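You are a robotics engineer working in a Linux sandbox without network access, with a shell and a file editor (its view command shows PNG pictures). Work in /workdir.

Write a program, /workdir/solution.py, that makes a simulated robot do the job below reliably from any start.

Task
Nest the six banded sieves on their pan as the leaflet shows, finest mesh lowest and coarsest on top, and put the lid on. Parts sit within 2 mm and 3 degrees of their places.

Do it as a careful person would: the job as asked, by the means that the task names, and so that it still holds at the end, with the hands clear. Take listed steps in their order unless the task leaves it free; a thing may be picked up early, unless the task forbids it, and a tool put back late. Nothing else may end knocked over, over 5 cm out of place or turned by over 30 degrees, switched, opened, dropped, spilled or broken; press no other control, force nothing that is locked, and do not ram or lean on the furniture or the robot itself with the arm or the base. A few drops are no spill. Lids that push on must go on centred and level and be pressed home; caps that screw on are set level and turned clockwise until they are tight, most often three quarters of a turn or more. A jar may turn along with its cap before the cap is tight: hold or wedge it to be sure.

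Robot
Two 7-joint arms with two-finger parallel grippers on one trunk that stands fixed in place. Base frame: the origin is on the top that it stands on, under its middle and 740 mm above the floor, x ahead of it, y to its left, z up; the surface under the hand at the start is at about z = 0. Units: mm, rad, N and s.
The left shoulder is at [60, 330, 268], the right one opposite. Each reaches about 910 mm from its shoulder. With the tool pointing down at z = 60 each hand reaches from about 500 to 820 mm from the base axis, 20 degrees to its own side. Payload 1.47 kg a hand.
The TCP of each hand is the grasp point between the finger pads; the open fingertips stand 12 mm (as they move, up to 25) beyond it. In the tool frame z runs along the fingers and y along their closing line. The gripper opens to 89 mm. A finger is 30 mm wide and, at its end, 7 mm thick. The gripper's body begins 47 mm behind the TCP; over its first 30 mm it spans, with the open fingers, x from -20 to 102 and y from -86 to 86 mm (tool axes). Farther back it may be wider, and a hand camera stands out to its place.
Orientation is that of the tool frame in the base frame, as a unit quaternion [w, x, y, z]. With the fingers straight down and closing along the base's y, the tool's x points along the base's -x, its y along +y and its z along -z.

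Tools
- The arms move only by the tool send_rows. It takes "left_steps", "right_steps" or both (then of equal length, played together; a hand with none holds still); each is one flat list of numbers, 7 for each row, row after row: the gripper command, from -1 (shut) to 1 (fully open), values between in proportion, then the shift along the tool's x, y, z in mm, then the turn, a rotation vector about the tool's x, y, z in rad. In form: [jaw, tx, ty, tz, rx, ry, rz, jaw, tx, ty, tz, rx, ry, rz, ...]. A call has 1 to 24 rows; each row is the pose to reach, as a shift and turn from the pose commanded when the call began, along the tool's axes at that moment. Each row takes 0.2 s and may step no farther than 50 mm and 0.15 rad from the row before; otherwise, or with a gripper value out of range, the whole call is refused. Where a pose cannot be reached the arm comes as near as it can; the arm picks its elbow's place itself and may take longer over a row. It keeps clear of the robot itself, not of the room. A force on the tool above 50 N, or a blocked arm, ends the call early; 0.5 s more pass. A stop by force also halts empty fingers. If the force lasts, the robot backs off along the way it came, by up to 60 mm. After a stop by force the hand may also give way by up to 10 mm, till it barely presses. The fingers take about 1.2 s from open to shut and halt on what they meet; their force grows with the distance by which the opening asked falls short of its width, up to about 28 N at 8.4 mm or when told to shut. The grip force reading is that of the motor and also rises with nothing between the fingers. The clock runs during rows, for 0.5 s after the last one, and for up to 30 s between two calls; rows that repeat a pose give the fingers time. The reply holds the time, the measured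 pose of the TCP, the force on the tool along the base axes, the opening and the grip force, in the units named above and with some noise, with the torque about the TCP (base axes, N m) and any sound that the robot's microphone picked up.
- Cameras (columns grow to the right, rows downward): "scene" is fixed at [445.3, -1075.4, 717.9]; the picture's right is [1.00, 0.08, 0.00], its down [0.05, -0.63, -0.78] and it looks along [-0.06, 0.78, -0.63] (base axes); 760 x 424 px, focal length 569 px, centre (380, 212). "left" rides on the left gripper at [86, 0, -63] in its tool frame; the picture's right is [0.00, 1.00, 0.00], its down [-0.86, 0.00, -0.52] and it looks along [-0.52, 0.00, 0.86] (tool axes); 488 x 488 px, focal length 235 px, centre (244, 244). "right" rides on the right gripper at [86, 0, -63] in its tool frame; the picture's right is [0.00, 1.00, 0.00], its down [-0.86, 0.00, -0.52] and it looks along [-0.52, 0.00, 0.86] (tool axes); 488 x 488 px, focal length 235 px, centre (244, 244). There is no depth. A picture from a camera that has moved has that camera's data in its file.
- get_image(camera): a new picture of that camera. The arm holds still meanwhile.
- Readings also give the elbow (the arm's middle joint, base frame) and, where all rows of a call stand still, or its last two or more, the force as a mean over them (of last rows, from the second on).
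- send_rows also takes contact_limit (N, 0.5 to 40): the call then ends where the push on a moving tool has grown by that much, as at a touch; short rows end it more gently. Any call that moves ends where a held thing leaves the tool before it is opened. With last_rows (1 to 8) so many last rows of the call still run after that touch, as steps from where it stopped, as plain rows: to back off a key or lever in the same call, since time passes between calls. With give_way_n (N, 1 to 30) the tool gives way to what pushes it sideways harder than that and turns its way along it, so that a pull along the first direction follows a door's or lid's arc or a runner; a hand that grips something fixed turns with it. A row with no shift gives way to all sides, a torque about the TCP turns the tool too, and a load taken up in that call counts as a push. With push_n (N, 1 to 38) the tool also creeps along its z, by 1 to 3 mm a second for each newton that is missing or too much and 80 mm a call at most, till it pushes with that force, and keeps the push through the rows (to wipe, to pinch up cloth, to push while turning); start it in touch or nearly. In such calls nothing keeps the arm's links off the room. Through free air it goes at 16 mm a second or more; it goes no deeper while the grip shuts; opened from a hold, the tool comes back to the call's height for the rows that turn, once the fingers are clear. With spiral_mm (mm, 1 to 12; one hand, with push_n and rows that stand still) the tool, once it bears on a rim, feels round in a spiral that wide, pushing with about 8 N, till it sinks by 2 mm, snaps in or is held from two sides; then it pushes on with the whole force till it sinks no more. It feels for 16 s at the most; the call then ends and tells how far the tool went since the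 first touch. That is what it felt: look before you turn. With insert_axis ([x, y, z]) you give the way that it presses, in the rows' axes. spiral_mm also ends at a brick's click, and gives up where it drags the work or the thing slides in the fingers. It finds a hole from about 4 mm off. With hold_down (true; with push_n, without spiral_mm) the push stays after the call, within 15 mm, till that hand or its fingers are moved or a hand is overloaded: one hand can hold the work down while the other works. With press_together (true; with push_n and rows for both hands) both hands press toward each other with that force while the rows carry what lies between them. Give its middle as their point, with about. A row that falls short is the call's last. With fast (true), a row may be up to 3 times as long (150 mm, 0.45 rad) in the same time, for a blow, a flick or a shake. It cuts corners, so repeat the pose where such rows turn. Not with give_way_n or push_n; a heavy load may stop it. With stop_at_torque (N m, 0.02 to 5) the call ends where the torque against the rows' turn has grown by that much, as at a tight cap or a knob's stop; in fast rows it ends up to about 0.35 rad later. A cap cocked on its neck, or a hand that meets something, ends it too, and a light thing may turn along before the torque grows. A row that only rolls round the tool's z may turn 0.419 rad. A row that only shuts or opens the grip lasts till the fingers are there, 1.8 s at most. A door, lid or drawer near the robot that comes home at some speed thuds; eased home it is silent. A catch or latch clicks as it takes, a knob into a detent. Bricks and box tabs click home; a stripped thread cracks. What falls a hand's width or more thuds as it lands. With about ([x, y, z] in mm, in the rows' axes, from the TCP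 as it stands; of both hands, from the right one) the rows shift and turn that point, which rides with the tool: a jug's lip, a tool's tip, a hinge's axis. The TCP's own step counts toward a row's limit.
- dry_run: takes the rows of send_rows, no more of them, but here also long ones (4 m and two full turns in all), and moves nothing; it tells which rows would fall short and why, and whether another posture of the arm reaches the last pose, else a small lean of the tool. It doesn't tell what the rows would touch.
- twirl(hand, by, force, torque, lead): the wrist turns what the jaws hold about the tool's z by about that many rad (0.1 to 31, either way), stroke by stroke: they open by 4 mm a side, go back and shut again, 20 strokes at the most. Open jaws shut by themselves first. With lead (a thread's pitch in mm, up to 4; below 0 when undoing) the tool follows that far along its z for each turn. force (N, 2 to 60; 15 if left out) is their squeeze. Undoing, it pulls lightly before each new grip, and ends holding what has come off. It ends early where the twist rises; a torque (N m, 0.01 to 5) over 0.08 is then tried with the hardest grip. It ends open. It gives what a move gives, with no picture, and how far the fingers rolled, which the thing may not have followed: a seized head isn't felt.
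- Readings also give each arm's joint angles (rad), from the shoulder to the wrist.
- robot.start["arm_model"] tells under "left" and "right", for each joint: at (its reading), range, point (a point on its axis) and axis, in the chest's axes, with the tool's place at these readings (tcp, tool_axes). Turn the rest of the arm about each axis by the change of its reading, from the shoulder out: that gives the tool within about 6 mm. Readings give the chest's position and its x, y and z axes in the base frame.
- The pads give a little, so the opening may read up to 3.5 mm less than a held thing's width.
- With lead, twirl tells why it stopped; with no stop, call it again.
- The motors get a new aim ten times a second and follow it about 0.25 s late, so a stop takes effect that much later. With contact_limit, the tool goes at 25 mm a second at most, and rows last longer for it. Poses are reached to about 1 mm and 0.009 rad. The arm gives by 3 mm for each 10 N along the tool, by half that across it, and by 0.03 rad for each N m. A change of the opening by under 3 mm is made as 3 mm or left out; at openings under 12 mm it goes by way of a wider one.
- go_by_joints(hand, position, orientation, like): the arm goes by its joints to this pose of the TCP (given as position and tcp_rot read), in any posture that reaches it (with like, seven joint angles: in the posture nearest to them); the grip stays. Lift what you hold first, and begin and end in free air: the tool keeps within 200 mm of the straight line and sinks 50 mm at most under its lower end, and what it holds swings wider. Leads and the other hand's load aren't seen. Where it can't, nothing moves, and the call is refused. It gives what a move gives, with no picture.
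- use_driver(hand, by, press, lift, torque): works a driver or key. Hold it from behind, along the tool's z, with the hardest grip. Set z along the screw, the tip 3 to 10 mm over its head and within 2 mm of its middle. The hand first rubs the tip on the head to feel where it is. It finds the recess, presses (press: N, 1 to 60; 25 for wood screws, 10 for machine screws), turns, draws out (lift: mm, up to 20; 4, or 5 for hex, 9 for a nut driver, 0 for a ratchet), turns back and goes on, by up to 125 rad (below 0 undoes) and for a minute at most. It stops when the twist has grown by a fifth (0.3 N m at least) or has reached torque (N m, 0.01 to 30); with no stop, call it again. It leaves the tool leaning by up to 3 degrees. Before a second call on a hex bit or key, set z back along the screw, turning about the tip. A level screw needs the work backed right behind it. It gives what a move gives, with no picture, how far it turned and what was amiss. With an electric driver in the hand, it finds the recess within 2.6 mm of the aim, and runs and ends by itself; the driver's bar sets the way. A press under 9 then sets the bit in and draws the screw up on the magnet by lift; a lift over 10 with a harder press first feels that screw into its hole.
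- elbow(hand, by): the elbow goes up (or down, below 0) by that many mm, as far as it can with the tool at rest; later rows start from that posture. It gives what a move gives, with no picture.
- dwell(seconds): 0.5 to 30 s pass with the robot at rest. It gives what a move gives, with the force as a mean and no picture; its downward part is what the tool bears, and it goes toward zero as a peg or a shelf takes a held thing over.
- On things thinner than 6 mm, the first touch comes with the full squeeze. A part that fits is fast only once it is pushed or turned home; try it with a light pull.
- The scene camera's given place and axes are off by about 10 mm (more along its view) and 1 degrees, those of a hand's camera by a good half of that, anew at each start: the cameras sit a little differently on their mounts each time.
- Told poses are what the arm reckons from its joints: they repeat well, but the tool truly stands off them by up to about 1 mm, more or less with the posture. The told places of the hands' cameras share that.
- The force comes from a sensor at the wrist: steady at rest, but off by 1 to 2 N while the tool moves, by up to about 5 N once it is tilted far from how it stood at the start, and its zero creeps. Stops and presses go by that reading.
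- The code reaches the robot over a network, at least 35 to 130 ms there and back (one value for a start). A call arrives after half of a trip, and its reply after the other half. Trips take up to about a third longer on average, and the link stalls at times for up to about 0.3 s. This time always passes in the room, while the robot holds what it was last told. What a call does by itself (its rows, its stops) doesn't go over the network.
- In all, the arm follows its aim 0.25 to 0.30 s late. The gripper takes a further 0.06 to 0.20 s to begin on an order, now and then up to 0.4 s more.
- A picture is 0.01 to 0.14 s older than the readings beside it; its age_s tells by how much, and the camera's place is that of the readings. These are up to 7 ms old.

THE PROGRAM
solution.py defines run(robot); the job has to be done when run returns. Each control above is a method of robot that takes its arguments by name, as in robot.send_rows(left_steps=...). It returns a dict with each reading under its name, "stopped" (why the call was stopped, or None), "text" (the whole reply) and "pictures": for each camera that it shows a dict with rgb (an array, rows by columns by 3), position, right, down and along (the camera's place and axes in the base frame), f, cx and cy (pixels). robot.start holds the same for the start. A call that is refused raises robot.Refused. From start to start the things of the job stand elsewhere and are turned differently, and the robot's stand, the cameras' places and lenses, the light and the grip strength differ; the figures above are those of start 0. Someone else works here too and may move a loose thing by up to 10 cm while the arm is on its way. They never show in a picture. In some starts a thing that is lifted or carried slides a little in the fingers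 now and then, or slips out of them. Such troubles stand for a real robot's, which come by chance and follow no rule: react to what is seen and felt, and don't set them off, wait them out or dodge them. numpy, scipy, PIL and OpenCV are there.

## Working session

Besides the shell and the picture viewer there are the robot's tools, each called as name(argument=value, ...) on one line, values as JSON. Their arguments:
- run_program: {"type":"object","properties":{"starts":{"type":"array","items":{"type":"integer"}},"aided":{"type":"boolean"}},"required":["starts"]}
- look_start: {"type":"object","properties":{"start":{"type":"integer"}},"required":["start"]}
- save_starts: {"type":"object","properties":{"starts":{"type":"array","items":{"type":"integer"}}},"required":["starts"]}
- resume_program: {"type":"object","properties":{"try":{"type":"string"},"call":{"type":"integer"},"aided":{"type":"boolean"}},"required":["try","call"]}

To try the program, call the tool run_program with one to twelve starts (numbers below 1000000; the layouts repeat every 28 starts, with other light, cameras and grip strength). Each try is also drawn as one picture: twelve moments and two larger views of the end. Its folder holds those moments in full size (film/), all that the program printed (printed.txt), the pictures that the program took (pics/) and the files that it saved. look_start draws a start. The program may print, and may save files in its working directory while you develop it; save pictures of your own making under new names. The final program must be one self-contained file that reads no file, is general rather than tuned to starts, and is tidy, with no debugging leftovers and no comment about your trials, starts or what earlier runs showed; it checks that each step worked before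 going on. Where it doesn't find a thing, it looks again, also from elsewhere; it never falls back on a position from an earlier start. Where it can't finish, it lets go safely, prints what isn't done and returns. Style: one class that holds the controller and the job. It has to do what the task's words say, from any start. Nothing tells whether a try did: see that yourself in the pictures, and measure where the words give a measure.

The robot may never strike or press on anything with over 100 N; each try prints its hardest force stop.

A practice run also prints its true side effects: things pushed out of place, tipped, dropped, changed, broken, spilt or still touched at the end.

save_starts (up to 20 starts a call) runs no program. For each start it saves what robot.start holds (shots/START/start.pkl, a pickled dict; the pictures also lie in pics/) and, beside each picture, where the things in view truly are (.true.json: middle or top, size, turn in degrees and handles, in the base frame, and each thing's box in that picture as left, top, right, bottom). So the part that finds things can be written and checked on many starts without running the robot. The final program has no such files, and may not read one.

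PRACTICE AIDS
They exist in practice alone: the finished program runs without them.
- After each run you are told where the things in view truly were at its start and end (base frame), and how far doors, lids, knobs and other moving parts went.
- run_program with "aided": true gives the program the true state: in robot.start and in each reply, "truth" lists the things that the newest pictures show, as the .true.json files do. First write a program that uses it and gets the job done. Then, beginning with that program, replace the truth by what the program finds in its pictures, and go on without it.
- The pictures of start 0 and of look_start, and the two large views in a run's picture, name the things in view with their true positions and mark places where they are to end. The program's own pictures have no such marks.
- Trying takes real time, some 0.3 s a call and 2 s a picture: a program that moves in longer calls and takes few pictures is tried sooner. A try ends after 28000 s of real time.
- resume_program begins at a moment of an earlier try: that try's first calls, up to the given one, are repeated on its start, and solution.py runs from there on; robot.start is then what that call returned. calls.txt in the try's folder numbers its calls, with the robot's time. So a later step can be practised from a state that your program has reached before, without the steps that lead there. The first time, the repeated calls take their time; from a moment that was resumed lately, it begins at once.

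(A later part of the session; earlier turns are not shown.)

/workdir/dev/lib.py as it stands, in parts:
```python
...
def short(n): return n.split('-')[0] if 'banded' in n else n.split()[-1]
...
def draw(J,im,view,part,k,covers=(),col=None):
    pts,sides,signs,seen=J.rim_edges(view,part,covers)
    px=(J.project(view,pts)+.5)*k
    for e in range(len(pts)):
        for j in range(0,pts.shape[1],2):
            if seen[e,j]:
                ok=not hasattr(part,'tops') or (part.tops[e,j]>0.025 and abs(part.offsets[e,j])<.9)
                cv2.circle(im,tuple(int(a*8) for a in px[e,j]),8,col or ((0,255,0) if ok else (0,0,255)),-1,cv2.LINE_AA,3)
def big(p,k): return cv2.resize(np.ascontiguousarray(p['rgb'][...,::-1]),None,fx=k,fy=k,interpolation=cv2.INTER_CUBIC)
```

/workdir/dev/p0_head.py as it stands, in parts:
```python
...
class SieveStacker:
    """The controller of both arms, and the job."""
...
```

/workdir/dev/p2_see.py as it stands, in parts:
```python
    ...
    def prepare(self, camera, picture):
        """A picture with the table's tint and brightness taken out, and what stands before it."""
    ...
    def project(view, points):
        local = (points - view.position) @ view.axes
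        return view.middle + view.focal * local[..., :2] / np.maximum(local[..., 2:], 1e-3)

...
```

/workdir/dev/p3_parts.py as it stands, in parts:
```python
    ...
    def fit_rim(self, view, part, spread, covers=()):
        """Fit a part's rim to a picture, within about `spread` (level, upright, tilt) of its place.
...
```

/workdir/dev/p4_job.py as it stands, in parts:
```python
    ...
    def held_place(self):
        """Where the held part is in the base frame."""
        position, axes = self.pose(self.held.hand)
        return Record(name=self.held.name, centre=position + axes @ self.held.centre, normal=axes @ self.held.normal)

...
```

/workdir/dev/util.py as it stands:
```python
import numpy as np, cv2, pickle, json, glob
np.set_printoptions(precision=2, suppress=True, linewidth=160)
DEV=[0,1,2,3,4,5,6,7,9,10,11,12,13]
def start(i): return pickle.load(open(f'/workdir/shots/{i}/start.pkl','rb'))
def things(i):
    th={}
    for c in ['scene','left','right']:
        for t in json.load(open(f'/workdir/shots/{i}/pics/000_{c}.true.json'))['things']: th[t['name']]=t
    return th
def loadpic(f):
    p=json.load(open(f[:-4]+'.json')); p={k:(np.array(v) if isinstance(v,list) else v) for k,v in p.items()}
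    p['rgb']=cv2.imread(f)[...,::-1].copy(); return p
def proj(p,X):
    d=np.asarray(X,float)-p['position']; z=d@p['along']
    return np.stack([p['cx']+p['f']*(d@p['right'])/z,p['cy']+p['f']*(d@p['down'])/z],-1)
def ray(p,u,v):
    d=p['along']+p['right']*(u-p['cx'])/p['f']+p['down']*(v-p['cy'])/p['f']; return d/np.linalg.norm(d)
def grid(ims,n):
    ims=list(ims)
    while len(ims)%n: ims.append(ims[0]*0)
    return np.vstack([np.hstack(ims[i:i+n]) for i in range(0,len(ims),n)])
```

```bash
cd /workdir; for s in 5 13 0; do echo == $s; grep -B4 -A5 'release' runs/006_start$s/printed.txt | cut -c1-260 | sed -e 's/J\[[^]]*\]//' | head -64; done
```

```text
== 5
    note pan c[275.21 -49.73  30.09] tilt[-0.06  0.02] seen 0.33 found 0.85 TRUE [275.0, -50.0, 15.0] tilt 0 err [0.22 0.27 0.09]
 #48 t77.3 send l p[292.6, -3.6, 83.0] q[-0.005, 0.985, -0.172, 0.004] F[0.2, 0.0, -1.3] o4.8   
 #49 t78.5 send l p[292.7, -2.9, 75.1] q[-0.008, 0.985, -0.172, 0.007] F[0.0, -0.1, -1.1] o4.8   
 #50 t80.8 send l p[292.6, -3.6, 63.0] q[-0.006, 0.985, -0.172, 0.008] F[0.1, -0.5, 0.7] o4.8  stopped in row 9 (left hand): the force on the tool changed by as much as was asked; the commanded pose now lies on the r
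    release red c[275.46 -49.99  58.75] tilt[-0.27  0.17] seen 0.00 found 0.00 TRUE [275.0, -50.0, 75.0] tilt 1 err [  0.55  -0.04 -35.25]
 #51 t82.2 send l p[292.6, -3.6, 63.0] q[-0.007, 0.985, -0.172, 0.008] F[0.1, -0.5, 0.4] o24.0   
 #52 t83.9 send l p[292.7, -3.4, 133.2] q[-0.006, 0.985, -0.172, 0.008] F[0.1, -0.3, -0.1] o24.0   
 #53 look left
    note red c[275.88 -49.77  60.87] tilt[-0.76 -0.1 ] seen 0.88 found 0.86 TRUE [276.0, -50.0, 42.0] tilt 0 err [ 0.13  0.26 -0.13]
PLAN blue ('left', array([ 0. , 50.3,  2. ]), np.float64(2.5), np.float64(1.7), 70) 0.2s
--
    note red c[276.13 -49.66  60.74] tilt[-0.73 -0.1 ] seen 0.32 found 1.00 TRUE [276.0, -50.0, 42.0] tilt 0 err [ 0.37  0.37 -0.26]
 #68 t100.7 send l p[308.2, -11.8, 113.4] q[-0.003, 0.939, -0.343, -0.002] F[0.4, -0.6, -1.3] o4.8   
 #69 t102.0 send l p[308.0, -11.8, 105.4] q[-0.003, 0.939, -0.343, -0.002] F[0.0, -0.3, -1.3] o4.8   
 #70 t104.3 send l p[308.5, -12.2, 94.8] q[-0.001, 0.939, -0.343, -0.001] F[-0.4, 0.1, 0.3] o4.8  stopped in row 9 (left hand): the force on the tool changed by as much as was asked; the commanded pose now lies on th
    release blue c[276.32 -50.    90.72] tilt[0.06 0.22] seen 0.00 found 0.00 TRUE [277.0, -51.0, 104.0] tilt 1 err [ -0.7    0.93 -32.28]
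 #71 t105.7 send l p[308.5, -11.7, 95.0] q[-0.001, 0.939, -0.343, -0.001] F[-0.1, -0.3, 0.1] o24.0   
 #72 t107.4 send l p[308.3, -11.8, 164.8] q[-0.001, 0.939, -0.343, -0.001] F[0.2, -0.2, -0.5] o24.0   
 #73 look left
    note blue c[275.88 -50.2   91.38] tilt[-1.57 -0.14] seen 0.89 found 0.98 TRUE [276.0, -50.0, 73.0] tilt 1 err [ 0.4  -0.16 -0.61]
PLAN yellow ('left', array([  0. , -50.3,   2. ]), np.float64(2.4), np.float64(1.4), 70) 0.2s
--
    note blue c[275.92 -49.84  91.5 ] tilt[-1.55 -0.12] seen 0.31 found 1.00 TRUE [276.0, -50.0, 73.0] tilt 1 err [ 0.43  0.2  -0.49]
 #88 t125.0 send l p[229.0, -66.6, 142.9] q[0.0, 0.819, -0.574, -0.001] F[0.1, 0.0, -1.2] o5.2   
 #89 t126.4 send l p[228.1, -67.9, 134.5] q[0.0, 0.819, -0.574, -0.001] F[0.4, -0.7, -1.1] o5.2   
 #90 t128.6 send l p[229.0, -67.4, 124.1] q[-0.002, 0.82, -0.573, 0.002] F[-0.1, -0.7, -1.0] o5.2  stopped in row 8 (left hand): the force on the tool changed by as much as was asked; the commanded pose now lies on t
    release yellow c[276.34 -49.74 120.92] tilt[-0.49 -0.08] seen 0.00 found 0.00 TRUE [275.0, -51.0, 134.0] tilt 1 err [  1.5    1.29 -32.08]
 #91 t130.2 send l p[229.1, -67.3, 124.1] q[0.002, 0.82, -0.573, 0.0] F[-0.2, -0.6, -0.2] o24.0   
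 #92 t131.9 send l p[229.2, -67.0, 194.2] q[0.002, 0.82, -0.573, 0.0] F[0.1, -0.1, -0.2] o24.0   
 #93 look left
    note yellow c[275.12 -50.8  121.82] tilt[-0.74  0.25] seen 0.89 found 0.73 TRUE [276.0, -51.0, 103.0] tilt 1 err [-0.63  0.12 -0.18]
PLAN green ('left', array([  0. , -50.3,   2. ]), np.float64(1.4), np.float64(1.4), 70) 0.2s
--
    note yellow c[275.3  -51.03 121.75] tilt[-0.73  0.44] seen 0.32 found 0.52 TRUE [276.0, -51.0, 103.0] tilt 1 err [-0.45 -0.18 -0.25]
 #109 t151.7 send l p[227.4, -67.8, 173.1] q[0.0, 0.82, -0.573, -0.004] F[0.4, -0.1, -1.3] o4.8   
 #110 t153.0 send l p[227.4, -68.2, 164.3] q[0.0, 0.82, -0.573, -0.004] F[0.1, -0.5, -1.6] o4.8   
 #111 t155.2 send l p[227.5, -68.4, 154.4] q[-0.001, 0.82, -0.573, -0.003] F[0.0, 0.0, -0.8] o4.8  stopped in row 8 (left hand): the force on the tool changed by as much as was asked; the commanded pose now lies on t
    release green c[275.3  -51.45 150.98] tilt[-0.1  -0.18] seen 0.00 found 0.00 TRUE [276.0, -52.0, 165.0] tilt 0 err [ -0.66   0.61 -33.02]
 #112 t156.6 send l p[227.5, -68.4, 154.4] q[-0.001, 0.82, -0.573, -0.003] F[0.0, -0.2, -0.1] o24.0   
 #113 t158.4 send l p[227.3, -68.0, 224.7] q[-0.001, 0.82, -0.573, -0.003] F[0.3, -0.2, -0.5] o24.0   
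 #114 look left
    note green c[274.3  -51.83 152.22] tilt[-0.17  0.17] seen 0.89 found 0.97 TRUE [275.0, -52.0, 133.0] tilt 0 err [-0.64  0.12  0.22]
PLAN white ('left', array([ 0. , 50.3,  2. ]), np.float64(5.5), np.float64(1.4), 70) 0.2s
--
    note green c[274.76 -51.88 152.18] tilt[-0.18  0.14] seen 0.32 found 1.00 TRUE [275.0, -52.0, 133.0] tilt 0 err [-0.18  0.07  0.18]
 #131 t180.4 send l p[313.0, -20.4, 202.0] q[0.001, 0.907, -0.422, -0.002] F[0.2, -0.2, -1.6] o5.2   
 #132 t181.6 send l p[313.9, -20.3, 194.5] q[-0.003, 0.906, -0.423, 0.002] F[0.1, -0.6, -1.1] o5.2   
 #133 t183.7 send l p[314.7, -20.7, 186.1] q[-0.003, 0.906, -0.423, -0.002] F[-0.1, -0.2, 0.2] o5.2  stopped in row 8 (left hand): the force on the tool changed by as much as was asked; the commanded pose now lies on
    release white c[275.83 -52.24 182.69] tilt[ 0.06 -0.11] seen 0.00 found 0.00 TRUE [276.0, -52.0, 195.0] tilt 1 err [ -0.19  -0.21 -31.31]
 #134 t185.1 send l p[313.8, -21.1, 186.2] q[-0.003, 0.906, -0.423, -0.002] F[0.1, -0.2, -0.3] o24.0   
 #135 t186.9 send l p[314.0, -20.4, 256.0] q[-0.003, 0.906, -0.423, -0.002] F[-0.3, -0.3, -0.5] o24.0   
 #136 look left
    note white c[274.8  -51.44 182.41] tilt[-1.3   0.04] seen 0.89 found 1.00 TRUE [275.0, -52.0, 164.0] tilt 1 err [ 0.24  0.55 -0.59]
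PLAN black ('left', array([ 0. , 50.3,  2. ]), np.float64(1.7), np.float64(1.4), 70) 0.3s
--
    note white c[274.88 -51.74 182.47] tilt[-1.35  0.05] seen 0.32 found 1.00 TRUE [275.0, -52.0, 164.0] tilt 1 err [ 0.33  0.24 -0.53]
 #162 t216.1 send l p[313.2, -19.9, 231.9] q[-0.004, 0.906, -0.423, 0.001] F[0.1, -0.1, -1.9] o4.8   
 #163 t217.3 send l p[313.4, -19.7, 223.8] q[-0.004, 0.906, -0.423, 0.001] F[0.2, -0.2, -1.5] o4.8   
 #164 t219.2 send l p[313.5, -20.0, 215.4] q[0.003, 0.906, -0.424, 0.001] F[-0.4, -0.1, 0.2] o4.8  stopped in row 7 (left hand): the force on the tool changed by as much as was asked; the commanded pose now lies on t
    release black c[275.14 -51.85 212.71] tilt[0.17 0.61] seen 0.00 found 0.00 TRUE [275.0, -52.0, 225.0] tilt 1 err [  0.08  -0.06 -31.29]
 #165 t220.6 send l p[313.5, -20.0, 215.3] q[0.002, 0.906, -0.424, 0.001] F[0.0, -0.4, 0.1] o24.0   
 #166 t222.4 send l p[313.0, -20.6, 285.6] q[0.0, 0.906, -0.424, 0.0] F[0.1, 0.0, 0.0] o24.0   
 #167 look left
    note black c[274.56 -51.82 213.51] tilt[-0.44  0.51] seen 0.89 found 1.00 TRUE [275.0, -52.0, 195.0] tilt 1 err [-0.29  0.01 -0.49]
== 13
    note pan c[ 275.26 -249.99   30.04] tilt[-0.01  0.02] seen 0.30 found 0.65 TRUE [275.0, -250.0, 15.0] tilt 0 err [0.26 0.   0.04]
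 #74 t130.7 send r p[319.2, -274.7, 82.4] q[0.003, 0.866, 0.5, 0.001] F[0.1, 0.0, -1.1] o5.1   
 #75 t132.0 send r p[319.3, -273.8, 74.8] q[-0.001, 0.866, 0.5, 0.005] F[0.1, 0.1, -1.0] o5.1   
 #76 t134.5 send r p[318.6, -274.8, 62.7] q[0.003, 0.866, 0.5, 0.005] F[-0.1, 0.1, 0.7] o5.1  stopped in row 9 (right hand): the force on the tool changed by as much as was asked; the commanded pose now lies on the r
    release red c[ 274.87 -250.41   58.81] tilt[-0.29 -0.03] seen 0.00 found 0.00 TRUE [276.0, -250.0, 75.0] tilt 1 err [ -1.03  -0.4  -35.18]
 #77 t135.9 send r p[318.6, -274.8, 62.7] q[0.003, 0.866, 0.5, 0.005] F[0.2, 0.1, 0.1] o24.0   
 #78 t137.8 send r p[318.8, -274.4, 133.0] q[0.004, 0.866, 0.5, 0.001] F[0.2, 0.1, -0.2] o24.0   
 #79 look right
    note red c[ 275.33 -250.23   60.24] tilt[-0.49  0.2 ] seen 0.85 found 0.91 TRUE [275.0, -250.0, 42.0] tilt 1 err [ 0.49 -0.3  -0.76]
PLAN blue ('right', array([  0. , -50.3,   2. ]), np.float64(7.6), np.float64(1.7), 70) 0.2s
--
    note red c[ 275.32 -250.23   60.25] tilt[-0.49  0.19] seen 0.30 found 0.99 TRUE [275.0, -250.0, 42.0] tilt 1 err [ 0.48 -0.29 -0.75]
 #96 t158.7 send r p[313.5, -281.7, 111.4] q[0.001, 0.907, 0.422, -0.002] F[0.2, 0.1, -1.2] o4.9   
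 #97 t160.2 send r p[314.6, -281.2, 103.3] q[0.001, 0.906, 0.423, -0.003] F[0.1, 0.4, -0.8] o4.9   
 #98 t162.3 send r p[314.8, -281.5, 92.9] q[0.0, 0.906, 0.423, -0.002] F[-0.3, 0.2, 0.6] o4.9  stopped in row 8 (right hand): the force on the tool changed by as much as was asked; the commanded pose now lies on the 
    release blue c[ 275.99 -250.05   90.74] tilt[ 0.07 -0.28] seen 0.00 found 0.00 TRUE [276.0, -251.0, 105.0] tilt 1 err [ -0.04   1.04 -33.26]
 #99 t163.8 send r p[314.8, -281.5, 92.9] q[0.004, 0.906, 0.422, -0.002] F[0.2, 0.2, 0.1] o24.0   
 #100 t165.7 send r p[314.2, -282.2, 163.5] q[0.004, 0.906, 0.422, -0.002] F[0.2, 0.3, 0.0] o24.0   
 #101 look right
    note blue c[ 274.93 -250.04   91.06] tilt[-1.47  0.3 ] seen 0.85 found 1.00 TRUE [275.0, -250.0, 73.0] tilt 1 err [ 0.42 -0.14 -0.93]
PLAN yellow ('right', array([  0. , -50.3,   2. ]), np.float64(2.5), np.float64(1.6), 70) 0.1s
--
    note blue c[ 274.98 -250.28   91.13] tilt[-1.48  0.29] seen 0.29 found 1.00 TRUE [275.0, -250.0, 73.0] tilt 1 err [ 0.47 -0.38 -0.86]
 #116 t183.5 send r p[317.7, -275.6, 141.8] q[0.003, 0.866, 0.501, 0.001] F[0.1, 0.2, -0.9] o4.9   
 #117 t184.9 send r p[317.8, -276.1, 134.0] q[0.0, 0.866, 0.501, 0.002] F[0.3, 0.3, -0.9] o4.9   
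 #118 t187.2 send r p[318.5, -276.0, 124.1] q[0.0, 0.866, 0.501, -0.002] F[-0.1, 0.5, 0.6] o4.9  stopped in row 8 (right hand): the force on the tool changed by as much as was asked; the commanded pose now lies on th
    release yellow c[ 275.99 -250.29  121.56] tilt[0.21 0.09] seen 0.00 found 0.00 TRUE [275.0, -250.0, 134.0] tilt 0 err [  0.92  -0.31 -31.44]
 #119 t188.7 send r p[317.4, -276.5, 124.2] q[0.0, 0.866, 0.501, -0.002] F[0.3, 0.4, 0.2] o24.0   
 #120 t190.5 send r p[316.9, -276.0, 193.6] q[0.0, 0.866, 0.501, -0.002] F[0.2, 0.3, 0.1] o24.0   
 #121 look right
    note yellow c[ 274.35 -249.85  121.08] tilt[-1.42  0.03] seen 0.87 found 0.77 TRUE [275.0, -250.0, 103.0] tilt 1 err [-0.18  0.14 -0.91]
PLAN green ('right', array([ 0. , 50.3,  2. ]), np.float64(1.9), np.float64(1.4), 70) 0.2s
--
    note yellow c[ 276.61 -248.36   38.  ] tilt[0.03 0.09] seen 0.51 found 0.54 TRUE [275.0, -250.0, 103.0] tilt 1 err [  1.6    1.61 -84.  ]
 #150 t226.3 send r p[251.4, -204.8, 173.3] q[-0.013, 0.966, 0.259, -0.005] F[0.2, 0.4, -1.0] o4.3   
 #151 t227.8 send r p[252.1, -205.8, 165.3] q[-0.009, 0.966, 0.259, -0.005] F[0.2, 0.3, -1.2] o4.3   
 #152 t230.0 send r p[251.9, -205.5, 155.8] q[-0.007, 0.966, 0.257, -0.003] F[-0.4, -0.8, -0.7] o4.3  stopped in row 8 (right hand): the force on the tool changed by as much as was asked; the commanded pose now lies 
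    release green c[ 276.59 -248.7   152.2 ] tilt[-0.41  0.34] seen 0.00 found 0.00 TRUE [276.0, -248.0, 164.0] tilt 1 err [  0.72  -0.81 -30.8 ]
 #153 t231.5 send r p[252.0, -205.5, 155.8] q[-0.009, 0.966, 0.257, -0.009] F[0.2, 0.3, 0.1] o24.0   
 #154 t233.5 send r p[251.0, -205.8, 226.1] q[-0.01, 0.966, 0.257, -0.008] F[-0.2, 0.4, 0.1] o24.0   
 #155 look right
    note green c[ 273.82 -249.55  151.81] tilt[-1.13 -1.06] seen 0.87 found 0.91 TRUE [274.0, -249.0, 133.0] tilt 2 err [ 0.19 -0.2  -0.19]
PLAN green ('right', array([  0. , -50.3,   2. ]), np.float64(1.4), np.float64(1.4), 70) 0.2s
== 0
    note pan c[ 300.92 -195.     30.09] tilt[ 0.03 -0.05] seen 0.33 found 0.74 TRUE [301.0, -194.0, 15.0] tilt 0 err [-0.09 -0.99  0.09]
 #35 t52.0 send r p[326.7, -237.0, 82.1] q[0.011, 0.966, 0.257, -0.002] F[0.5, 0.0, -1.1] o5.0   
 #36 t53.1 send r p[327.3, -237.3, 75.1] q[0.016, 0.966, 0.257, -0.002] F[0.6, 0.0, -1.3] o5.0   
 #37 t55.7 send r p[327.1, -237.8, 61.8] q[0.008, 0.966, 0.258, 0.001] F[0.1, -0.4, 0.8] o5.0  stopped in row 10 (right hand): the force on the tool changed by as much as was asked; the commanded pose now lies on the
    release red c[ 301.26 -195.35   58.56] tilt[-0.2 -0.5] seen 0.00 found 0.00 TRUE [301.0, -196.0, 75.0] tilt 2 err [  0.32   0.82 -35.44]
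 #38 t57.0 send r p[327.1, -237.8, 61.8] q[0.008, 0.966, 0.258, 0.001] F[0.3, 0.0, 0.0] o24.1   
 #39 t58.8 send r p[326.8, -237.6, 131.7] q[0.008, 0.966, 0.258, 0.001] F[0.4, -0.1, -0.3] o24.1   
 #40 look right
    note red c[ 301.63 -196.13   60.77] tilt[-0.24 -0.01] seen 0.88 found 0.84 TRUE [302.0, -195.0, 42.0] tilt 1 err [-0.29 -1.13 -0.23]
PLAN blue ('right', array([  0. , -50.3,   2. ]), np.float64(5.1), np.float64(1.4), 70) 0.2s
--
    note red c[ 301.93 -195.86   60.81] tilt[-0.25  0.01] seen 0.33 found 0.94 TRUE [302.0, -195.0, 42.0] tilt 1 err [ 0.01 -0.87 -0.19]
 #53 t73.9 send r p[328.7, -238.3, 113.5] q[0.013, 0.965, 0.26, 0.001] F[0.4, 0.3, -1.2] o5.0   
 #54 t75.0 send r p[328.5, -238.3, 106.1] q[0.013, 0.965, 0.261, -0.003] F[0.4, 0.1, -1.1] o5.0   
 #55 t77.5 send r p[329.0, -238.1, 94.1] q[0.01, 0.965, 0.261, -0.001] F[0.6, 0.3, -0.7] o5.0  stopped in row 9 (right hand): the force on the tool changed by as much as was asked; the commanded pose now lies on the 
    release blue c[ 302.16 -195.54   89.41] tilt[ 0.12 -0.18] seen 0.00 found 0.00 TRUE [303.0, -197.0, 105.0] tilt 1 err [ -0.88   1.52 -34.59]
 #56 t78.8 send r p[329.0, -238.1, 94.0] q[0.01, 0.966, 0.257, -0.001] F[0.9, 0.2, -0.1] o24.1   
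 #57 t80.6 send r p[329.2, -238.2, 164.2] q[0.01, 0.966, 0.257, -0.001] F[0.3, 0.0, -0.2] o24.1   
 #58 look right
    note blue c[ 303.72 -196.06   90.78] tilt[-0.22 -0.09] seen 0.88 found 0.86 TRUE [303.0, -196.0, 71.0] tilt 0 err [ 0.79 -0.03  0.78]
PLAN yellow ('right', array([  0. , -50.3,   2. ]), np.float64(2.5), np.float64(1.4), 70) 0.2s
--
    note blue c[ 303.76 -196.43   90.8 ] tilt[-0.23 -0.07] seen 0.32 found 1.00 TRUE [303.0, -196.0, 71.0] tilt 0 err [ 0.84 -0.41  0.8 ]
 #72 t95.7 send r p[336.4, -233.6, 142.7] q[0.002, 0.94, 0.341, 0.004] F[0.4, 0.2, -1.2] o5.0   
 #73 t97.1 send r p[336.9, -233.6, 133.7] q[0.002, 0.94, 0.341, 0.004] F[0.5, 0.1, -1.1] o5.0   
 #74 t99.2 send r p[336.8, -232.9, 123.5] q[0.0, 0.94, 0.341, 0.004] F[0.0, -0.4, 0.4] o5.0  stopped in row 7 (right hand): the force on the tool changed by as much as was asked; the commanded pose now lies on the ro
    release yellow c[ 304.08 -196.02  120.92] tilt[ 0.04 -0.28] seen 0.00 found 0.00 TRUE [304.0, -196.0, 134.0] tilt 1 err [  0.07   0.07 -32.08]
 #75 t100.5 send r p[336.9, -232.9, 123.5] q[0.0, 0.94, 0.341, 0.004] F[0.2, 0.1, 0.1] o24.1   
 #76 t102.3 send r p[336.3, -232.6, 193.7] q[0.0, 0.94, 0.341, 0.004] F[0.6, 0.1, -0.2] o24.1   
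 #77 look right
    note yellow c[ 304.51 -196.06  121.92] tilt[-0.95 -1.  ] seen 0.88 found 0.66 TRUE [304.0, -195.0, 102.0] tilt 0 err [ 0.82 -0.73  0.93]
PLAN green ('right', array([ 0. , 50.3,  2. ]), np.float64(2.6), np.float64(1.4), 70) 0.2s
--
    note yellow c[ 303.61 -195.04  121.81] tilt[-1.03 -1.2 ] seen 0.31 found 0.59 TRUE [304.0, -195.0, 102.0] tilt 0 err [-0.04  0.36  0.82]
 #93 t120.9 send r p[271.3, -157.0, 171.9] q[-0.002, 0.94, 0.342, -0.003] F[0.4, 0.0, -1.5] o4.7   
 #94 t122.1 send r p[270.2, -156.9, 164.4] q[-0.002, 0.939, 0.343, -0.003] F[0.4, 0.3, -1.2] o4.7   
 #95 t124.3 send r p[271.1, -156.5, 154.3] q[-0.002, 0.94, 0.342, -0.003] F[0.1, -0.4, 0.0] o4.7  stopped in row 9 (right hand): the force on the tool changed by as much as was asked; the commanded pose now lies on t
    release green c[ 303.95 -194.57  151.07] tilt[-0.03  0.07] seen 0.00 found 0.00 TRUE [303.0, -195.0, 164.0] tilt 1 err [  0.96   0.41 -31.93]
 #96 t125.7 send r p[271.1, -156.5, 154.2] q[-0.002, 0.94, 0.342, -0.003] F[0.4, 0.4, 0.0] o24.1   
 #97 t127.5 send r p[271.8, -157.1, 224.5] q[-0.004, 0.94, 0.342, -0.006] F[0.3, 0.2, 0.1] o24.1   
 #98 look right
    note green c[ 303.18 -194.85  151.21] tilt[-0.02 -0.22] seen 0.89 found 0.95 TRUE [303.0, -194.0, 133.0] tilt 0 err [ 0.19 -0.78 -0.79]
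PLAN white ('right', array([  0. , -50.3,   2. ]), np.float64(1.4), np.float64(1.4), 70) 0.2s
--
    note green c[ 302.73 -195.17  151.27] tilt[-0.05 -0.21] seen 0.32 found 0.86 TRUE [303.0, -194.0, 133.0] tilt 0 err [-0.26 -1.1  -0.73]
 #113 t147.1 send r p[320.7, -241.7, 204.8] q[0.014, 0.985, 0.174, 0.001] F[0.3, 0.0, -1.5] o4.3   
 #114 t148.4 send r p[320.6, -241.6, 196.0] q[0.016, 0.985, 0.174, 0.005] F[0.5, 0.3, -1.4] o4.3   
 #115 t150.6 send r p[320.9, -241.1, 185.8] q[0.012, 0.985, 0.174, 0.006] F[0.1, 0.1, -0.4] o4.3  stopped in row 8 (right hand): the force on the tool changed by as much as was asked; the commanded pose now lies on t
    release white c[ 302.92 -194.9   180.66] tilt[-0.29 -0.39] seen 0.00 found 0.00 TRUE [304.0, -195.0, 194.0] tilt 1 err [ -0.99   0.23 -32.34]
 #116 t151.9 send r p[320.9, -241.0, 185.8] q[0.016, 0.985, 0.174, 0.001] F[0.3, 0.2, -0.2] o24.1   
 #117 t153.7 send r p[320.6, -241.3, 256.4] q[0.016, 0.985, 0.174, 0.002] F[0.6, 0.6, -0.1] o24.1   
 #118 look right
    note white c[ 303.34 -195.6   182.24] tilt[-0.67 -0.07] seen 0.89 found 0.91 TRUE [304.0, -195.0, 163.0] tilt 1 err [-0.44 -0.58  0.24]
PLAN black ('right', array([  0. , -50.3,   2. ]), np.float64(1.7), np.float64(1.4), 70) 0.2s
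--
    note white c[ 303.74 -195.7   182.25] tilt[-0.69 -0.05] seen 0.31 found 0.96 TRUE [304.0, -195.0, 163.0] tilt 1 err [-0.03 -0.69  0.26]
 #134 t171.2 send r p[334.0, -234.4, 232.4] q[0.005, 0.94, 0.341, -0.003] F[0.3, 0.3, -1.0] o4.7   
 #135 t172.3 send r p[335.0, -233.4, 224.8] q[0.004, 0.94, 0.34, -0.007] F[0.3, 0.4, -1.3] o4.7   
 #136 t174.3 send r p[334.7, -233.8, 215.9] q[0.003, 0.94, 0.341, -0.006] F[-0.1, -0.2, 0.0] o4.7  stopped in row 7 (right hand): the force on the tool changed by as much as was asked; the commanded pose now lies on 
    release black c[ 304.   -195.44  212.63] tilt[ 0.22 -0.25] seen 0.00 found 0.00 TRUE [303.0, -195.0, 223.0] tilt 1 err [  0.92  -0.36 -29.37]
 #137 t175.7 send r p[334.8, -233.7, 215.9] q[0.007, 0.94, 0.341, -0.007] F[0.2, 0.4, 0.2] o24.1   
 #138 t177.5 send r p[334.3, -234.0, 286.1] q[0.007, 0.94, 0.341, -0.006] F[0.3, 0.2, 0.1] o24.1   
 #139 look right
    note black c[ 303.37 -195.7   213.52] tilt[0.45 0.02] seen 0.89 found 0.86 TRUE [303.0, -195.0, 195.0] tilt 1 err [ 0.22 -0.71 -0.48]
```

```bash
cd /workdir; python3 - <<'E'
import json
d=json.load(open('shots/0/pics/000_scene.true.json'))
print(d.keys())
for t in d['things']: print(t)
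E
ls runs/006_start0 runs/006_start0/film; tail -5 runs/006_start0/calls.txt
```

```text
dict_keys(['time_s', 'things'])
{'name': 'red-banded sieve', 'centre': [496.0, -139.0, 19.0], 'size': [105.0, 105.0, 38.0], 'yaw': -85.0, 'tilt': 0, 'foot_top_z': [0.0, 38.0], 'box': [410, 168, 462, 212]}
{'name': 'blue-banded sieve', 'centre': [112.0, 80.0, 19.0], 'size': [105.0, 105.0, 38.0], 'yaw': 132.0, 'tilt': 0, 'foot_top_z': [0.0, 38.0], 'box': [249, 112, 295, 147]}
{'name': 'yellow-banded sieve', 'centre': [270.0, -344.0, 19.0], 'size': [105.0, 105.0, 38.0], 'yaw': 49.0, 'tilt': 0, 'foot_top_z': [0.0, 38.0], 'box': [280, 227, 340, 281]}
{'name': 'green-banded sieve', 'centre': [392.0, -9.0, 19.0], 'size': [105.0, 105.0, 38.0], 'yaw': 32.0, 'tilt': 0, 'foot_top_z': [0.0, 38.0], 'box': [378, 134, 411, 173]}
{'name': 'white-banded sieve', 'centre': [392.0, -559.0, 19.0], 'size': [105.0, 105.0, 38.0], 'yaw': 40.0, 'tilt': 0, 'foot_top_z': [0.0, 38.0], 'box': [334, 321, 406, 392]}
{'name': 'black-banded sieve', 'centre': [166.0, -76.0, 19.0], 'size': [105.0, 105.0, 38.0], 'yaw': -73.0, 'tilt': 0, 'foot_top_z': [0.0, 38.0], 'box': [256, 147, 306, 188]}
{'name': 'small sieve lid', 'centre': [678.0, -406.0, 17.0], 'size': [105.0, 105.0, 33.0], 'yaw': 113.0, 'tilt': 0, 'foot_top_z': [0.0, 33.0], 'box': [514, 271, 578, 319]}
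{'name': 'sieve stack leaflet', 'centre': [581.0, 65.0, 133.0], 'size': [420.0, 193.0, 265.0], 'yaw': -43.0, 'tilt': 0, 'foot_top_z': [0.0, 265.0], 'box': [384, 4, 589, 203]}
{'name': 'small sieve pan', 'centre': [301.0, -194.0, 15.0], 'size': [105.0, 105.0, 30.0], 'yaw': -45.0, 'tilt': 0, 'foot_top_z': [0.0, 30.0], 'box': [311, 184, 364, 227]}
runs/006_start0:
calls.txt
film
film.png
log.pkl
pics
printed.txt
solution.py

runs/006_start0/film:
00_0s.png
01_21s.png
02_39s.png
03_57s.png
04_74s.png
05_92s.png
06_102s.png
07_121s.png
08_142s.png
09_170s.png
10_201s.png
11_225s.png
174 219.4 s send_rows
175 221.4 s send_rows
176 222.8 s send_rows
177 224.6 s send_rows
178 224.6 s get_image
```

```bash
cd /workdir; ls runs/006_start5/pics | head -30; cat dev/show.py dev/zoom.py; python3 dev/show.py 2 2 runs/006_start5/pics/0{67,73}_left.png
```

```text
000_left.json
000_left.png
000_right.json
000_right.png
000_scene.json
000_scene.png
004_left.json
004_left.png
008_left.json
008_left.png
012_left.json
012_left.png
015_left.json
015_left.png
020_left.json
020_left.png
025_left.json
025_left.png
029_left.json
029_left.png
032_left.json
032_left.png
036_left.json
036_left.png
040_left.json
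040_left.png
045_left.json
045_left.png
047_left.json
047_left.png
import sys
exec(open('/workdir/dev/util.py').read())
n=int(sys.argv[1]); k=float(sys.argv[2]); ims=[]
for f in sys.argv[3:]:
    im=cv2.imread(f); im=cv2.resize(im,None,fx=k,fy=k,interpolation=cv2.INTER_CUBIC if k>1 else cv2.INTER_AREA)
    cv2.putText(im,'/'.join(f.split('/')[-3::2]),(4,14),0,0.45,(255,255,0),1); ims.append(im)
H=max(i.shape[0] for i in ims);W=max(i.shape[1] for i in ims)
ims=[cv2.copyMakeBorder(i,0,H-i.shape[0],0,W-i.shape[1],0) for i in ims]
cv2.imwrite('/workdir/m1.png',grid(ims,n))
import sys
exec(open('/workdir/dev/util.py').read())
ims=[]
for f,u,v in [('runs/005_start0/pics/011_right.png',360,270),('runs/005_start0/pics/103_right.png',330,230),('runs/005_start0/pics/117_right.png',240,250)]:
    im=cv2.imread(f); im=cv2.copyMakeBorder(im,50,50,50,50,0)[v+50-130:v+50+130,u+50-130:u+50+130]
    ims.append(cv2.resize(im,None,fx=3.6,fy=3.6,interpolation=cv2.INTER_CUBIC))
im=cv2.imread('runs/005_start0/pics/103_right.png')[0:260,0:260]; ims.append(cv2.resize(im,None,fx=3.6,fy=3.6,interpolation=cv2.INTER_CUBIC))
cv2.imwrite('m1.png',grid(ims,2))[ WARN:0@0.011] global loadsave.cpp:275 findDecoder imread_('runs/006_start5/pics/067_left.png'): can't open/read file: check file path/integrity
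Traceback (most recent call last):
  File "/workdir/dev/show.py", line 5, in <module>
    im=cv2.imread(f); im=cv2.resize(im,None,fx=k,fy=k,interpolation=cv2.INTER_CUBIC if k>1 else cv2.INTER_AREA)
                         ~~~~~~~~~~^^^^^^^^^^^^^^^^^^^^^^^^^^^^^^^^^^^^^^^^^^^^^^^^^^^^^^^^^^^^^^^^^^^^^^^^^^^^
cv2.error: OpenCV(4.12.0) /io/opencv/modules/imgproc/src/resize.cpp:4208: error: (-215:Assertion failed) !ssize.empty() in function 'resize'
```

```bash
cd /workdir; grep 'look' runs/006_start5/printed.txt | head -24 | tr '\n' ' '; ls runs/006_start5/pics/*.png | head -28 | xargs -n1 basename | tr '\n' ' '; python3 dev/show.py 2 2 runs/006_start5/pics/0{47,73}_left.png
```

```text
 #3 look left  #6 look left  #9 look left  #12 look left  #16 look left  #20 look left  #23 look left  #26 look left  #29 look left  #32 look left  #36 look left  #38 look left  #45 look left  #47 look left  #53 look left  #56 look left  #58 look left  #65 look left  #67 look left  #73 look left  #76 look left  #78 look left  #85 look left  #87 look left 000_left.png 000_right.png 000_scene.png 004_left.png 008_left.png 012_left.png 015_left.png 020_left.png 025_left.png 029_left.png 032_left.png 036_left.png 040_left.png 045_left.png 047_left.png 056_left.png 058_left.png 066_left.png 069_left.png 072_left.png 080_left.png 082_left.png 090_left.png 093_left.png 095_left.png 104_left.png 106_left.png 113_left.png [ WARN:0@0.020] global loadsave.cpp:275 findDecoder imread_('runs/006_start5/pics/073_left.png'): can't open/read file: check file path/integrity
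Traceback (most recent call last):
  File "/workdir/dev/show.py", line 5, in <module>
    im=cv2.imread(f); im=cv2.resize(im,None,fx=k,fy=k,interpolation=cv2.INTER_CUBIC if k>1 else cv2.INTER_AREA)
                         ~~~~~~~~~~^^^^^^^^^^^^^^^^^^^^^^^^^^^^^^^^^^^^^^^^^^^^^^^^^^^^^^^^^^^^^^^^^^^^^^^^^^^^
cv2.error: OpenCV(4.12.0) /io/opencv/modules/imgproc/src/resize.cpp:4208: error: (-215:Assertion failed) !ssize.empty() in function 'resize'
```

```bash
cd /workdir; cat >> dev/lib.py <<'E'
def loadrun(run):
    """list of (J, view, entry, picture) makers for a logged run"""
    d=pickle.load(open(f'/workdir/runs/{run}/log.pkl','rb'))
    files=sorted(f for f in glob.glob(f'/workdir/runs/{run}/pics/*.png') if not os.path.basename(f).startswith('000_'))
    assert len(files)>=len(d['log']),(len(files),len(d['log']))
    for e,f in zip(d['log'],files[len(files)-len(d['log']):]):
        assert f.endswith(e['camera']+'.png'); e['file']=f; e['start']=d['start']
        e['true']={short(t['name']):t for t in e['truth'] or []}
    return d['log']
def restore(e):
    J=SieveStacker(Record(start=e['start'])); J.state=e['state']; J.mount={h:m.copy() for h,m in e['mount'].items()}
    J.parts={k:Record(name=k,centre=c,normal=n) for k,(c,n) in e['parts'].items()}; J.held=e['held'] and Record(**e['held'])
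    J.stacked=list(e['stacked']); J.leaflet=e['leaflet']; J.wall=e['wall']; p=loadpic(e['file'])
    return J,J.prepare(e['camera'],p),p
E
python3 - <<'E'
exec(open('/workdir/dev/lib.py').read())
L=loadrun('006_start5')
for e in L[:30]: print(e['n'],e['file'][-13:],e['why'],e['held'] and e['held']['name'])
E
```

```text
3 /004_left.png ['step', 'search'] None
6 /008_left.png ['step', 'search'] None
9 /012_left.png ['step', 'search'] None
12 /015_left.png ['step', 'search'] None
16 /020_left.png ['step', 'search'] None
20 /025_left.png ['step', 'calibrate'] None
23 /029_left.png ['step', 'calibrate'] None
26 /032_left.png ['step', 'calibrate'] None
29 /036_left.png ['step', 'calibrate'] None
32 /040_left.png ['step', 'calibrate'] None
36 /045_left.png ['pick', 'look_at'] None
38 /047_left.png ['pick', 'look_at'] None
45 /056_left.png ['step', 'put_on_stack'] red
47 /058_left.png ['step', 'put_on_stack'] red
53 /066_left.png ['put_on_stack', 'look_at'] None
56 /069_left.png ['pick', 'look_at'] None
58 /072_left.png ['pick', 'look_at'] None
65 /080_left.png ['step', 'put_on_stack'] blue
67 /082_left.png ['step', 'put_on_stack'] blue
73 /090_left.png ['put_on_stack', 'look_at'] None
76 /093_left.png ['pick', 'look_at'] None
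78 /095_left.png ['pick', 'look_at'] None
85 /104_left.png ['step', 'put_on_stack'] yellow
87 /106_left.png ['step', 'put_on_stack'] yellow
93 /113_left.png ['put_on_stack', 'look_at'] None
97 /118_left.png ['pick', 'look_at'] None
99 /120_left.png ['pick', 'look_at'] None
106 /128_left.png ['step', 'put_on_stack'] green
108 /130_left.png ['step', 'put_on_stack'] green
114 /137_left.png ['put_on_stack', 'look_at'] None
```

```bash
cd /workdir; python3 dev/show.py 2 1.9 runs/006_start5/pics/{072,082,090,130}_left.png
```

```text
(no output)
```

View /workdir/m1.png

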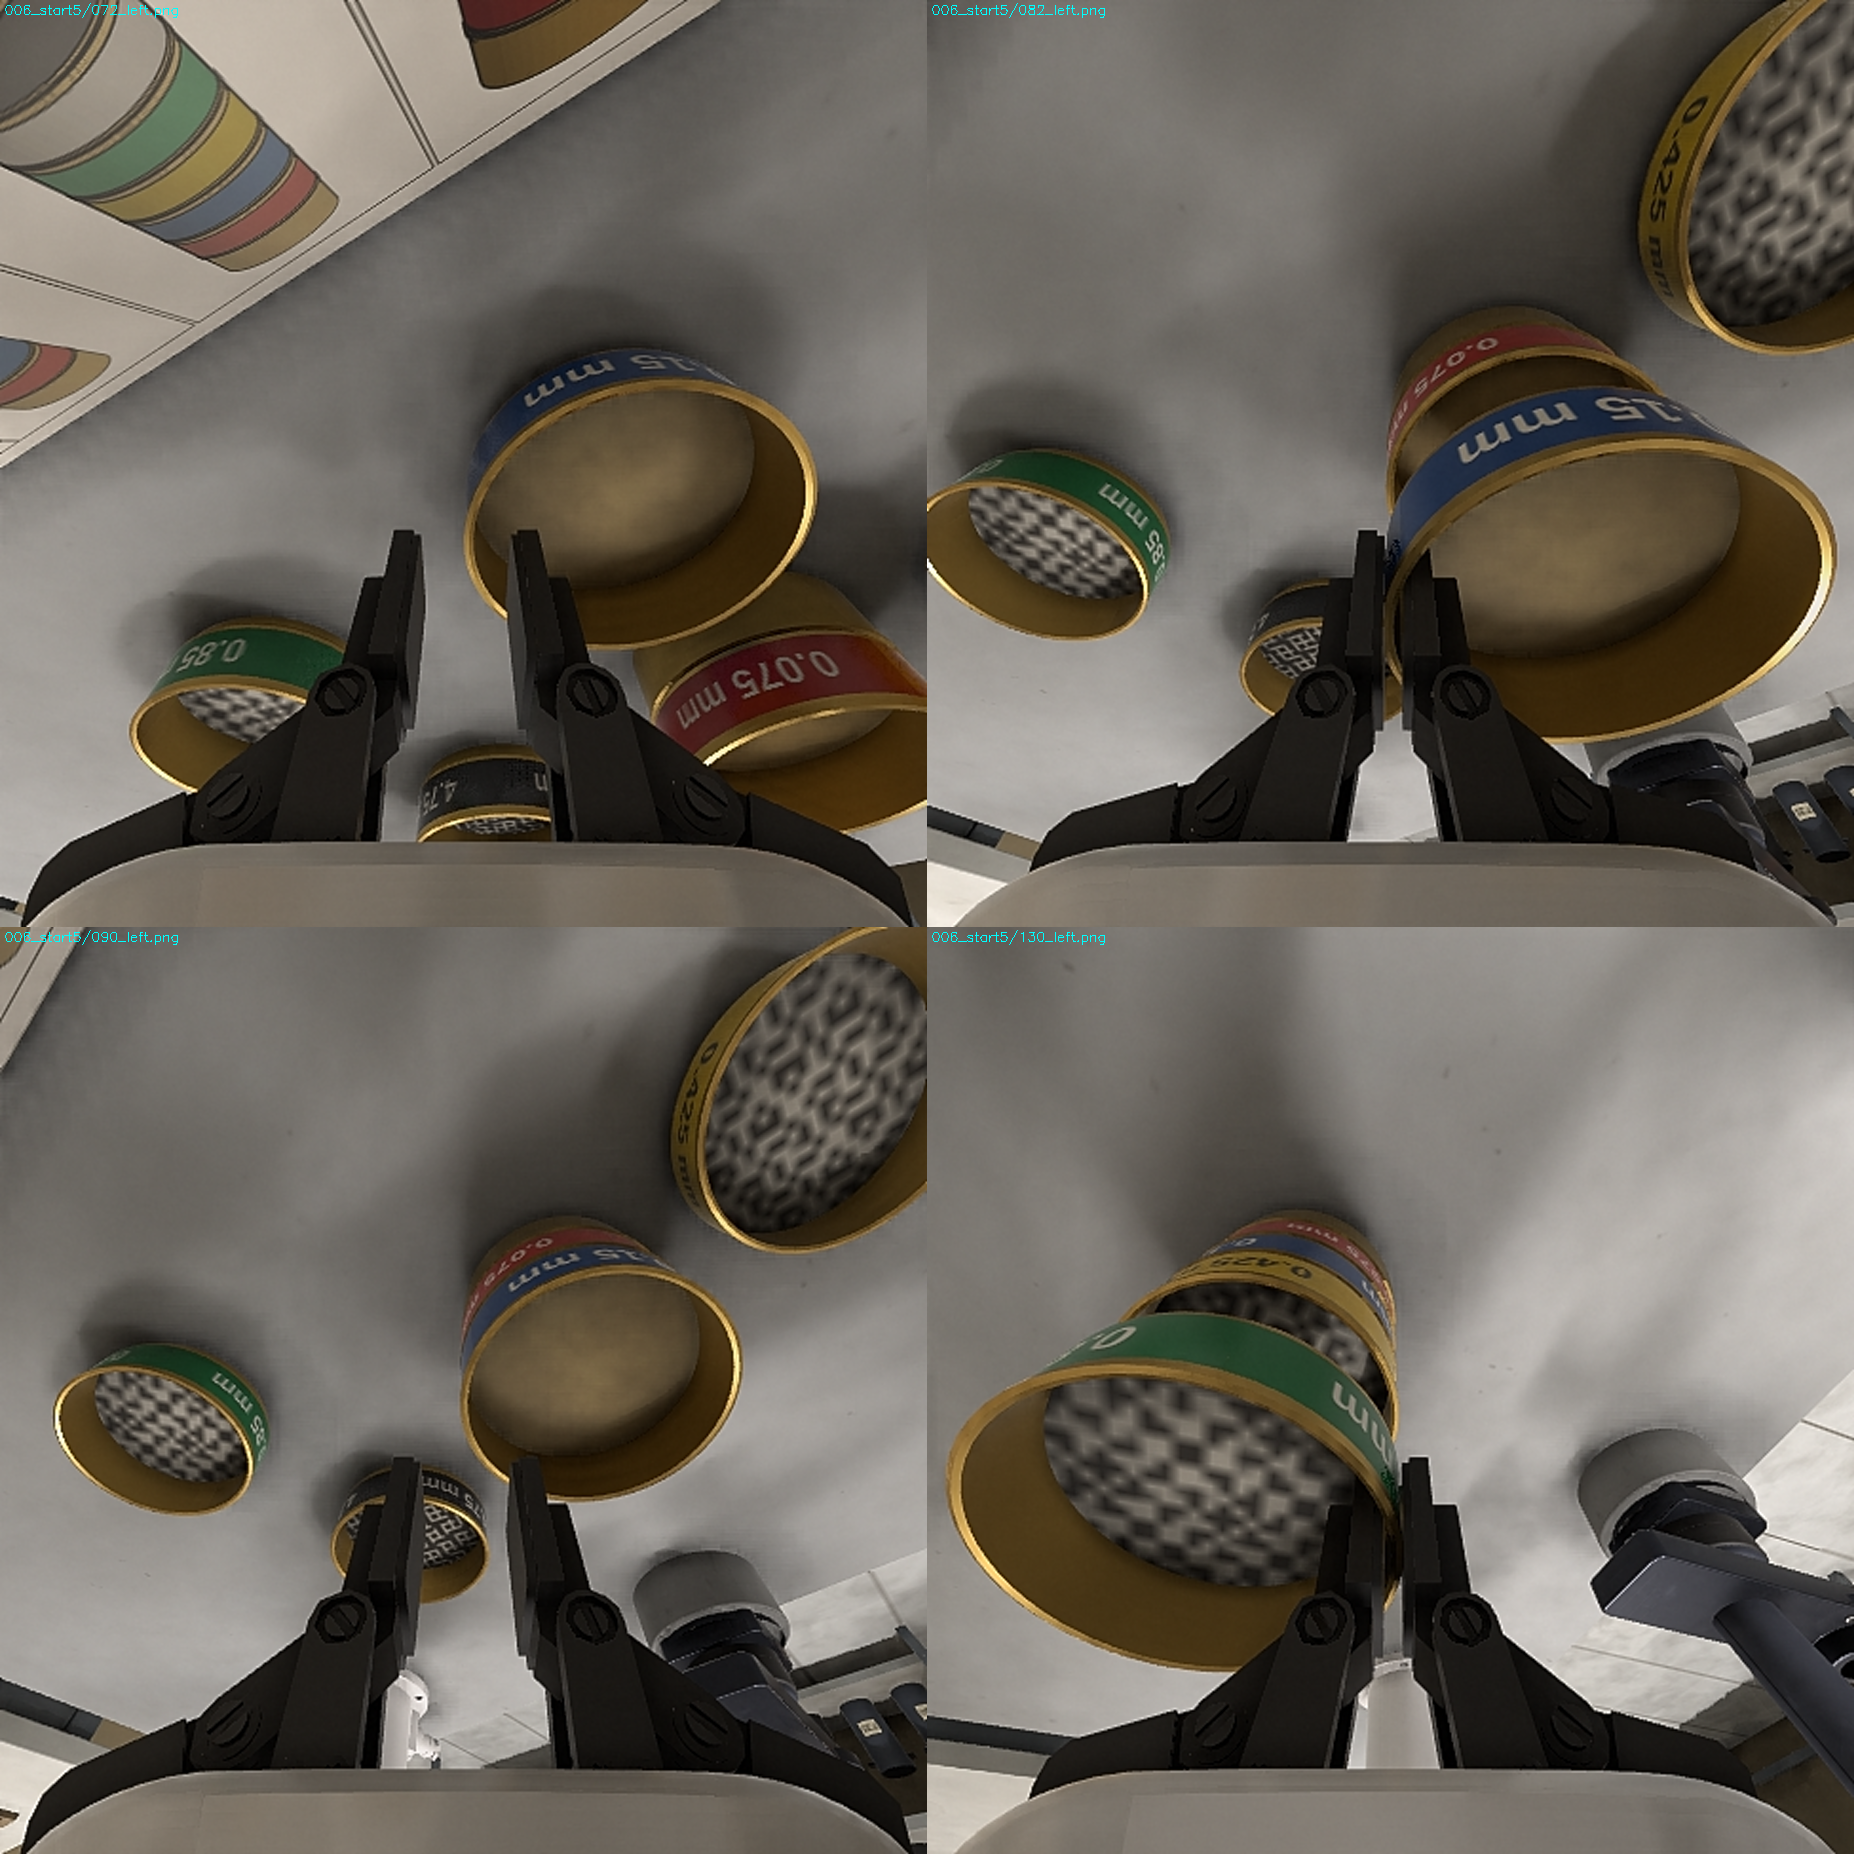

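```bash
cd /workdir; cat > dev/t_res.py <<'E'
exec(open('/workdir/dev/lib.py').read())
L=loadrun('006_start5')
ims=[]
for n in (58,67,108):
    e=[x for x in L if x['n']==n][0]
    J,v,p=restore(e)
    part=J.held_place() if J.held else J.parts['blue']
    f=J.fit_rim(v,part,(2,2,.03))
    print(f.centre,f.normal,e['true'][f.name]['centre'])
    print(np.round(f.offsets[:,::4],1))
    k=7; im=big(p,k); draw(J,im,v,f,k)
    c=(J.project(v,f.centre)*k).astype(int)
    if n==67: cv2.imwrite('m1.png',im[c[1]-800:c[1]+850,max(c[0]-900,0):c[0]+1100])
E
python3 dev/t_res.py
```

```text
[404.77 -27.89  38.34] [-0.  0.  1.] [405.0, -28.0, 19.0]
[[ 0.6  0.8  0.8  0.6  0.5  0.5  0.6  0.3  0.3  0.  -0.3 -0.4  0.   0.3  0.6  0.7  0.5  0.2 -0.3 -0.4  0.1  0.3  0.2  nan  nan  nan  nan  nan  nan  0.7]
 [-0.8 -0.8 -1.2 -1.2 -1.  -0.6 -0.4 -0.3 -0.2  0.   0.   0.1  nan  nan  nan  nan  nan  nan  nan -0.   0.1  0.1 -0.1  nan  nan  nan  nan  nan  nan -0.7]
 [ nan  nan  nan  nan  nan  nan  nan  nan  nan  nan  nan  nan  0.1 -0.  -0.1 -0.1 -0.1 -0.1 -0.2  nan  nan  nan  nan  nan  nan  nan  nan  nan  nan  nan]]
[276.21 -50.28 121.97] [ 0. -0.  1.] [277.0, -51.0, 104.0]
[[ 3.   2.6  2.5  2.1 -1.  -1.2  0.2  1.1  0.4 -0.2 -0.6  0.6  0.6  1.1  0.3  0.3 -0.1 -0.1  0.4  nan  nan  nan  nan  nan  nan  nan  nan  nan  nan  nan]
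 [ 0.1 -0.1 -0.3 -0.2  0.   0.1 -0.1 -0.1  0.  -0.2  0.   nan  nan  nan  nan  nan  nan  nan -0.1  nan  nan  nan  nan  nan  nan  nan  nan  nan  nan  nan]
 [ nan  nan  nan  nan  nan  nan  nan  nan  nan  nan  nan -0.2 -0.1 -0.  -0.1 -0.  -0.  -0.   nan  nan  nan  nan  nan  nan  nan  nan  nan  nan  nan  nan]]
[276.02 -50.98 182.21] [-0.  0.  1.] [276.0, -52.0, 165.0]
[[ nan  nan  nan -0.1 -0.4 -0.5 -0.5 -0.5 -0.2  0.1 -0.2 -0.1 -0.   0.1  0.6  1.1  1.9  2.2  2.2  2.3  2.4  2.5  nan  nan  nan  nan  nan  nan  nan  nan]
 [ nan  nan  nan  nan  nan  nan  nan  nan  nan  nan  nan -0.2 -0.1 -0.  -0.2 -0.6 -0.8 -0.7 -0.6 -0.4 -0.1  nan  nan  nan  nan  nan  nan  nan  nan  nan]
 [ nan  nan  nan  0.2  0.4  0.4  0.3  0.5  0.5  0.5  0.3  nan  nan  nan  nan  nan  nan  nan  nan  nan  nan  nan  nan  nan  nan  nan  nan  nan  nan  nan]]
```

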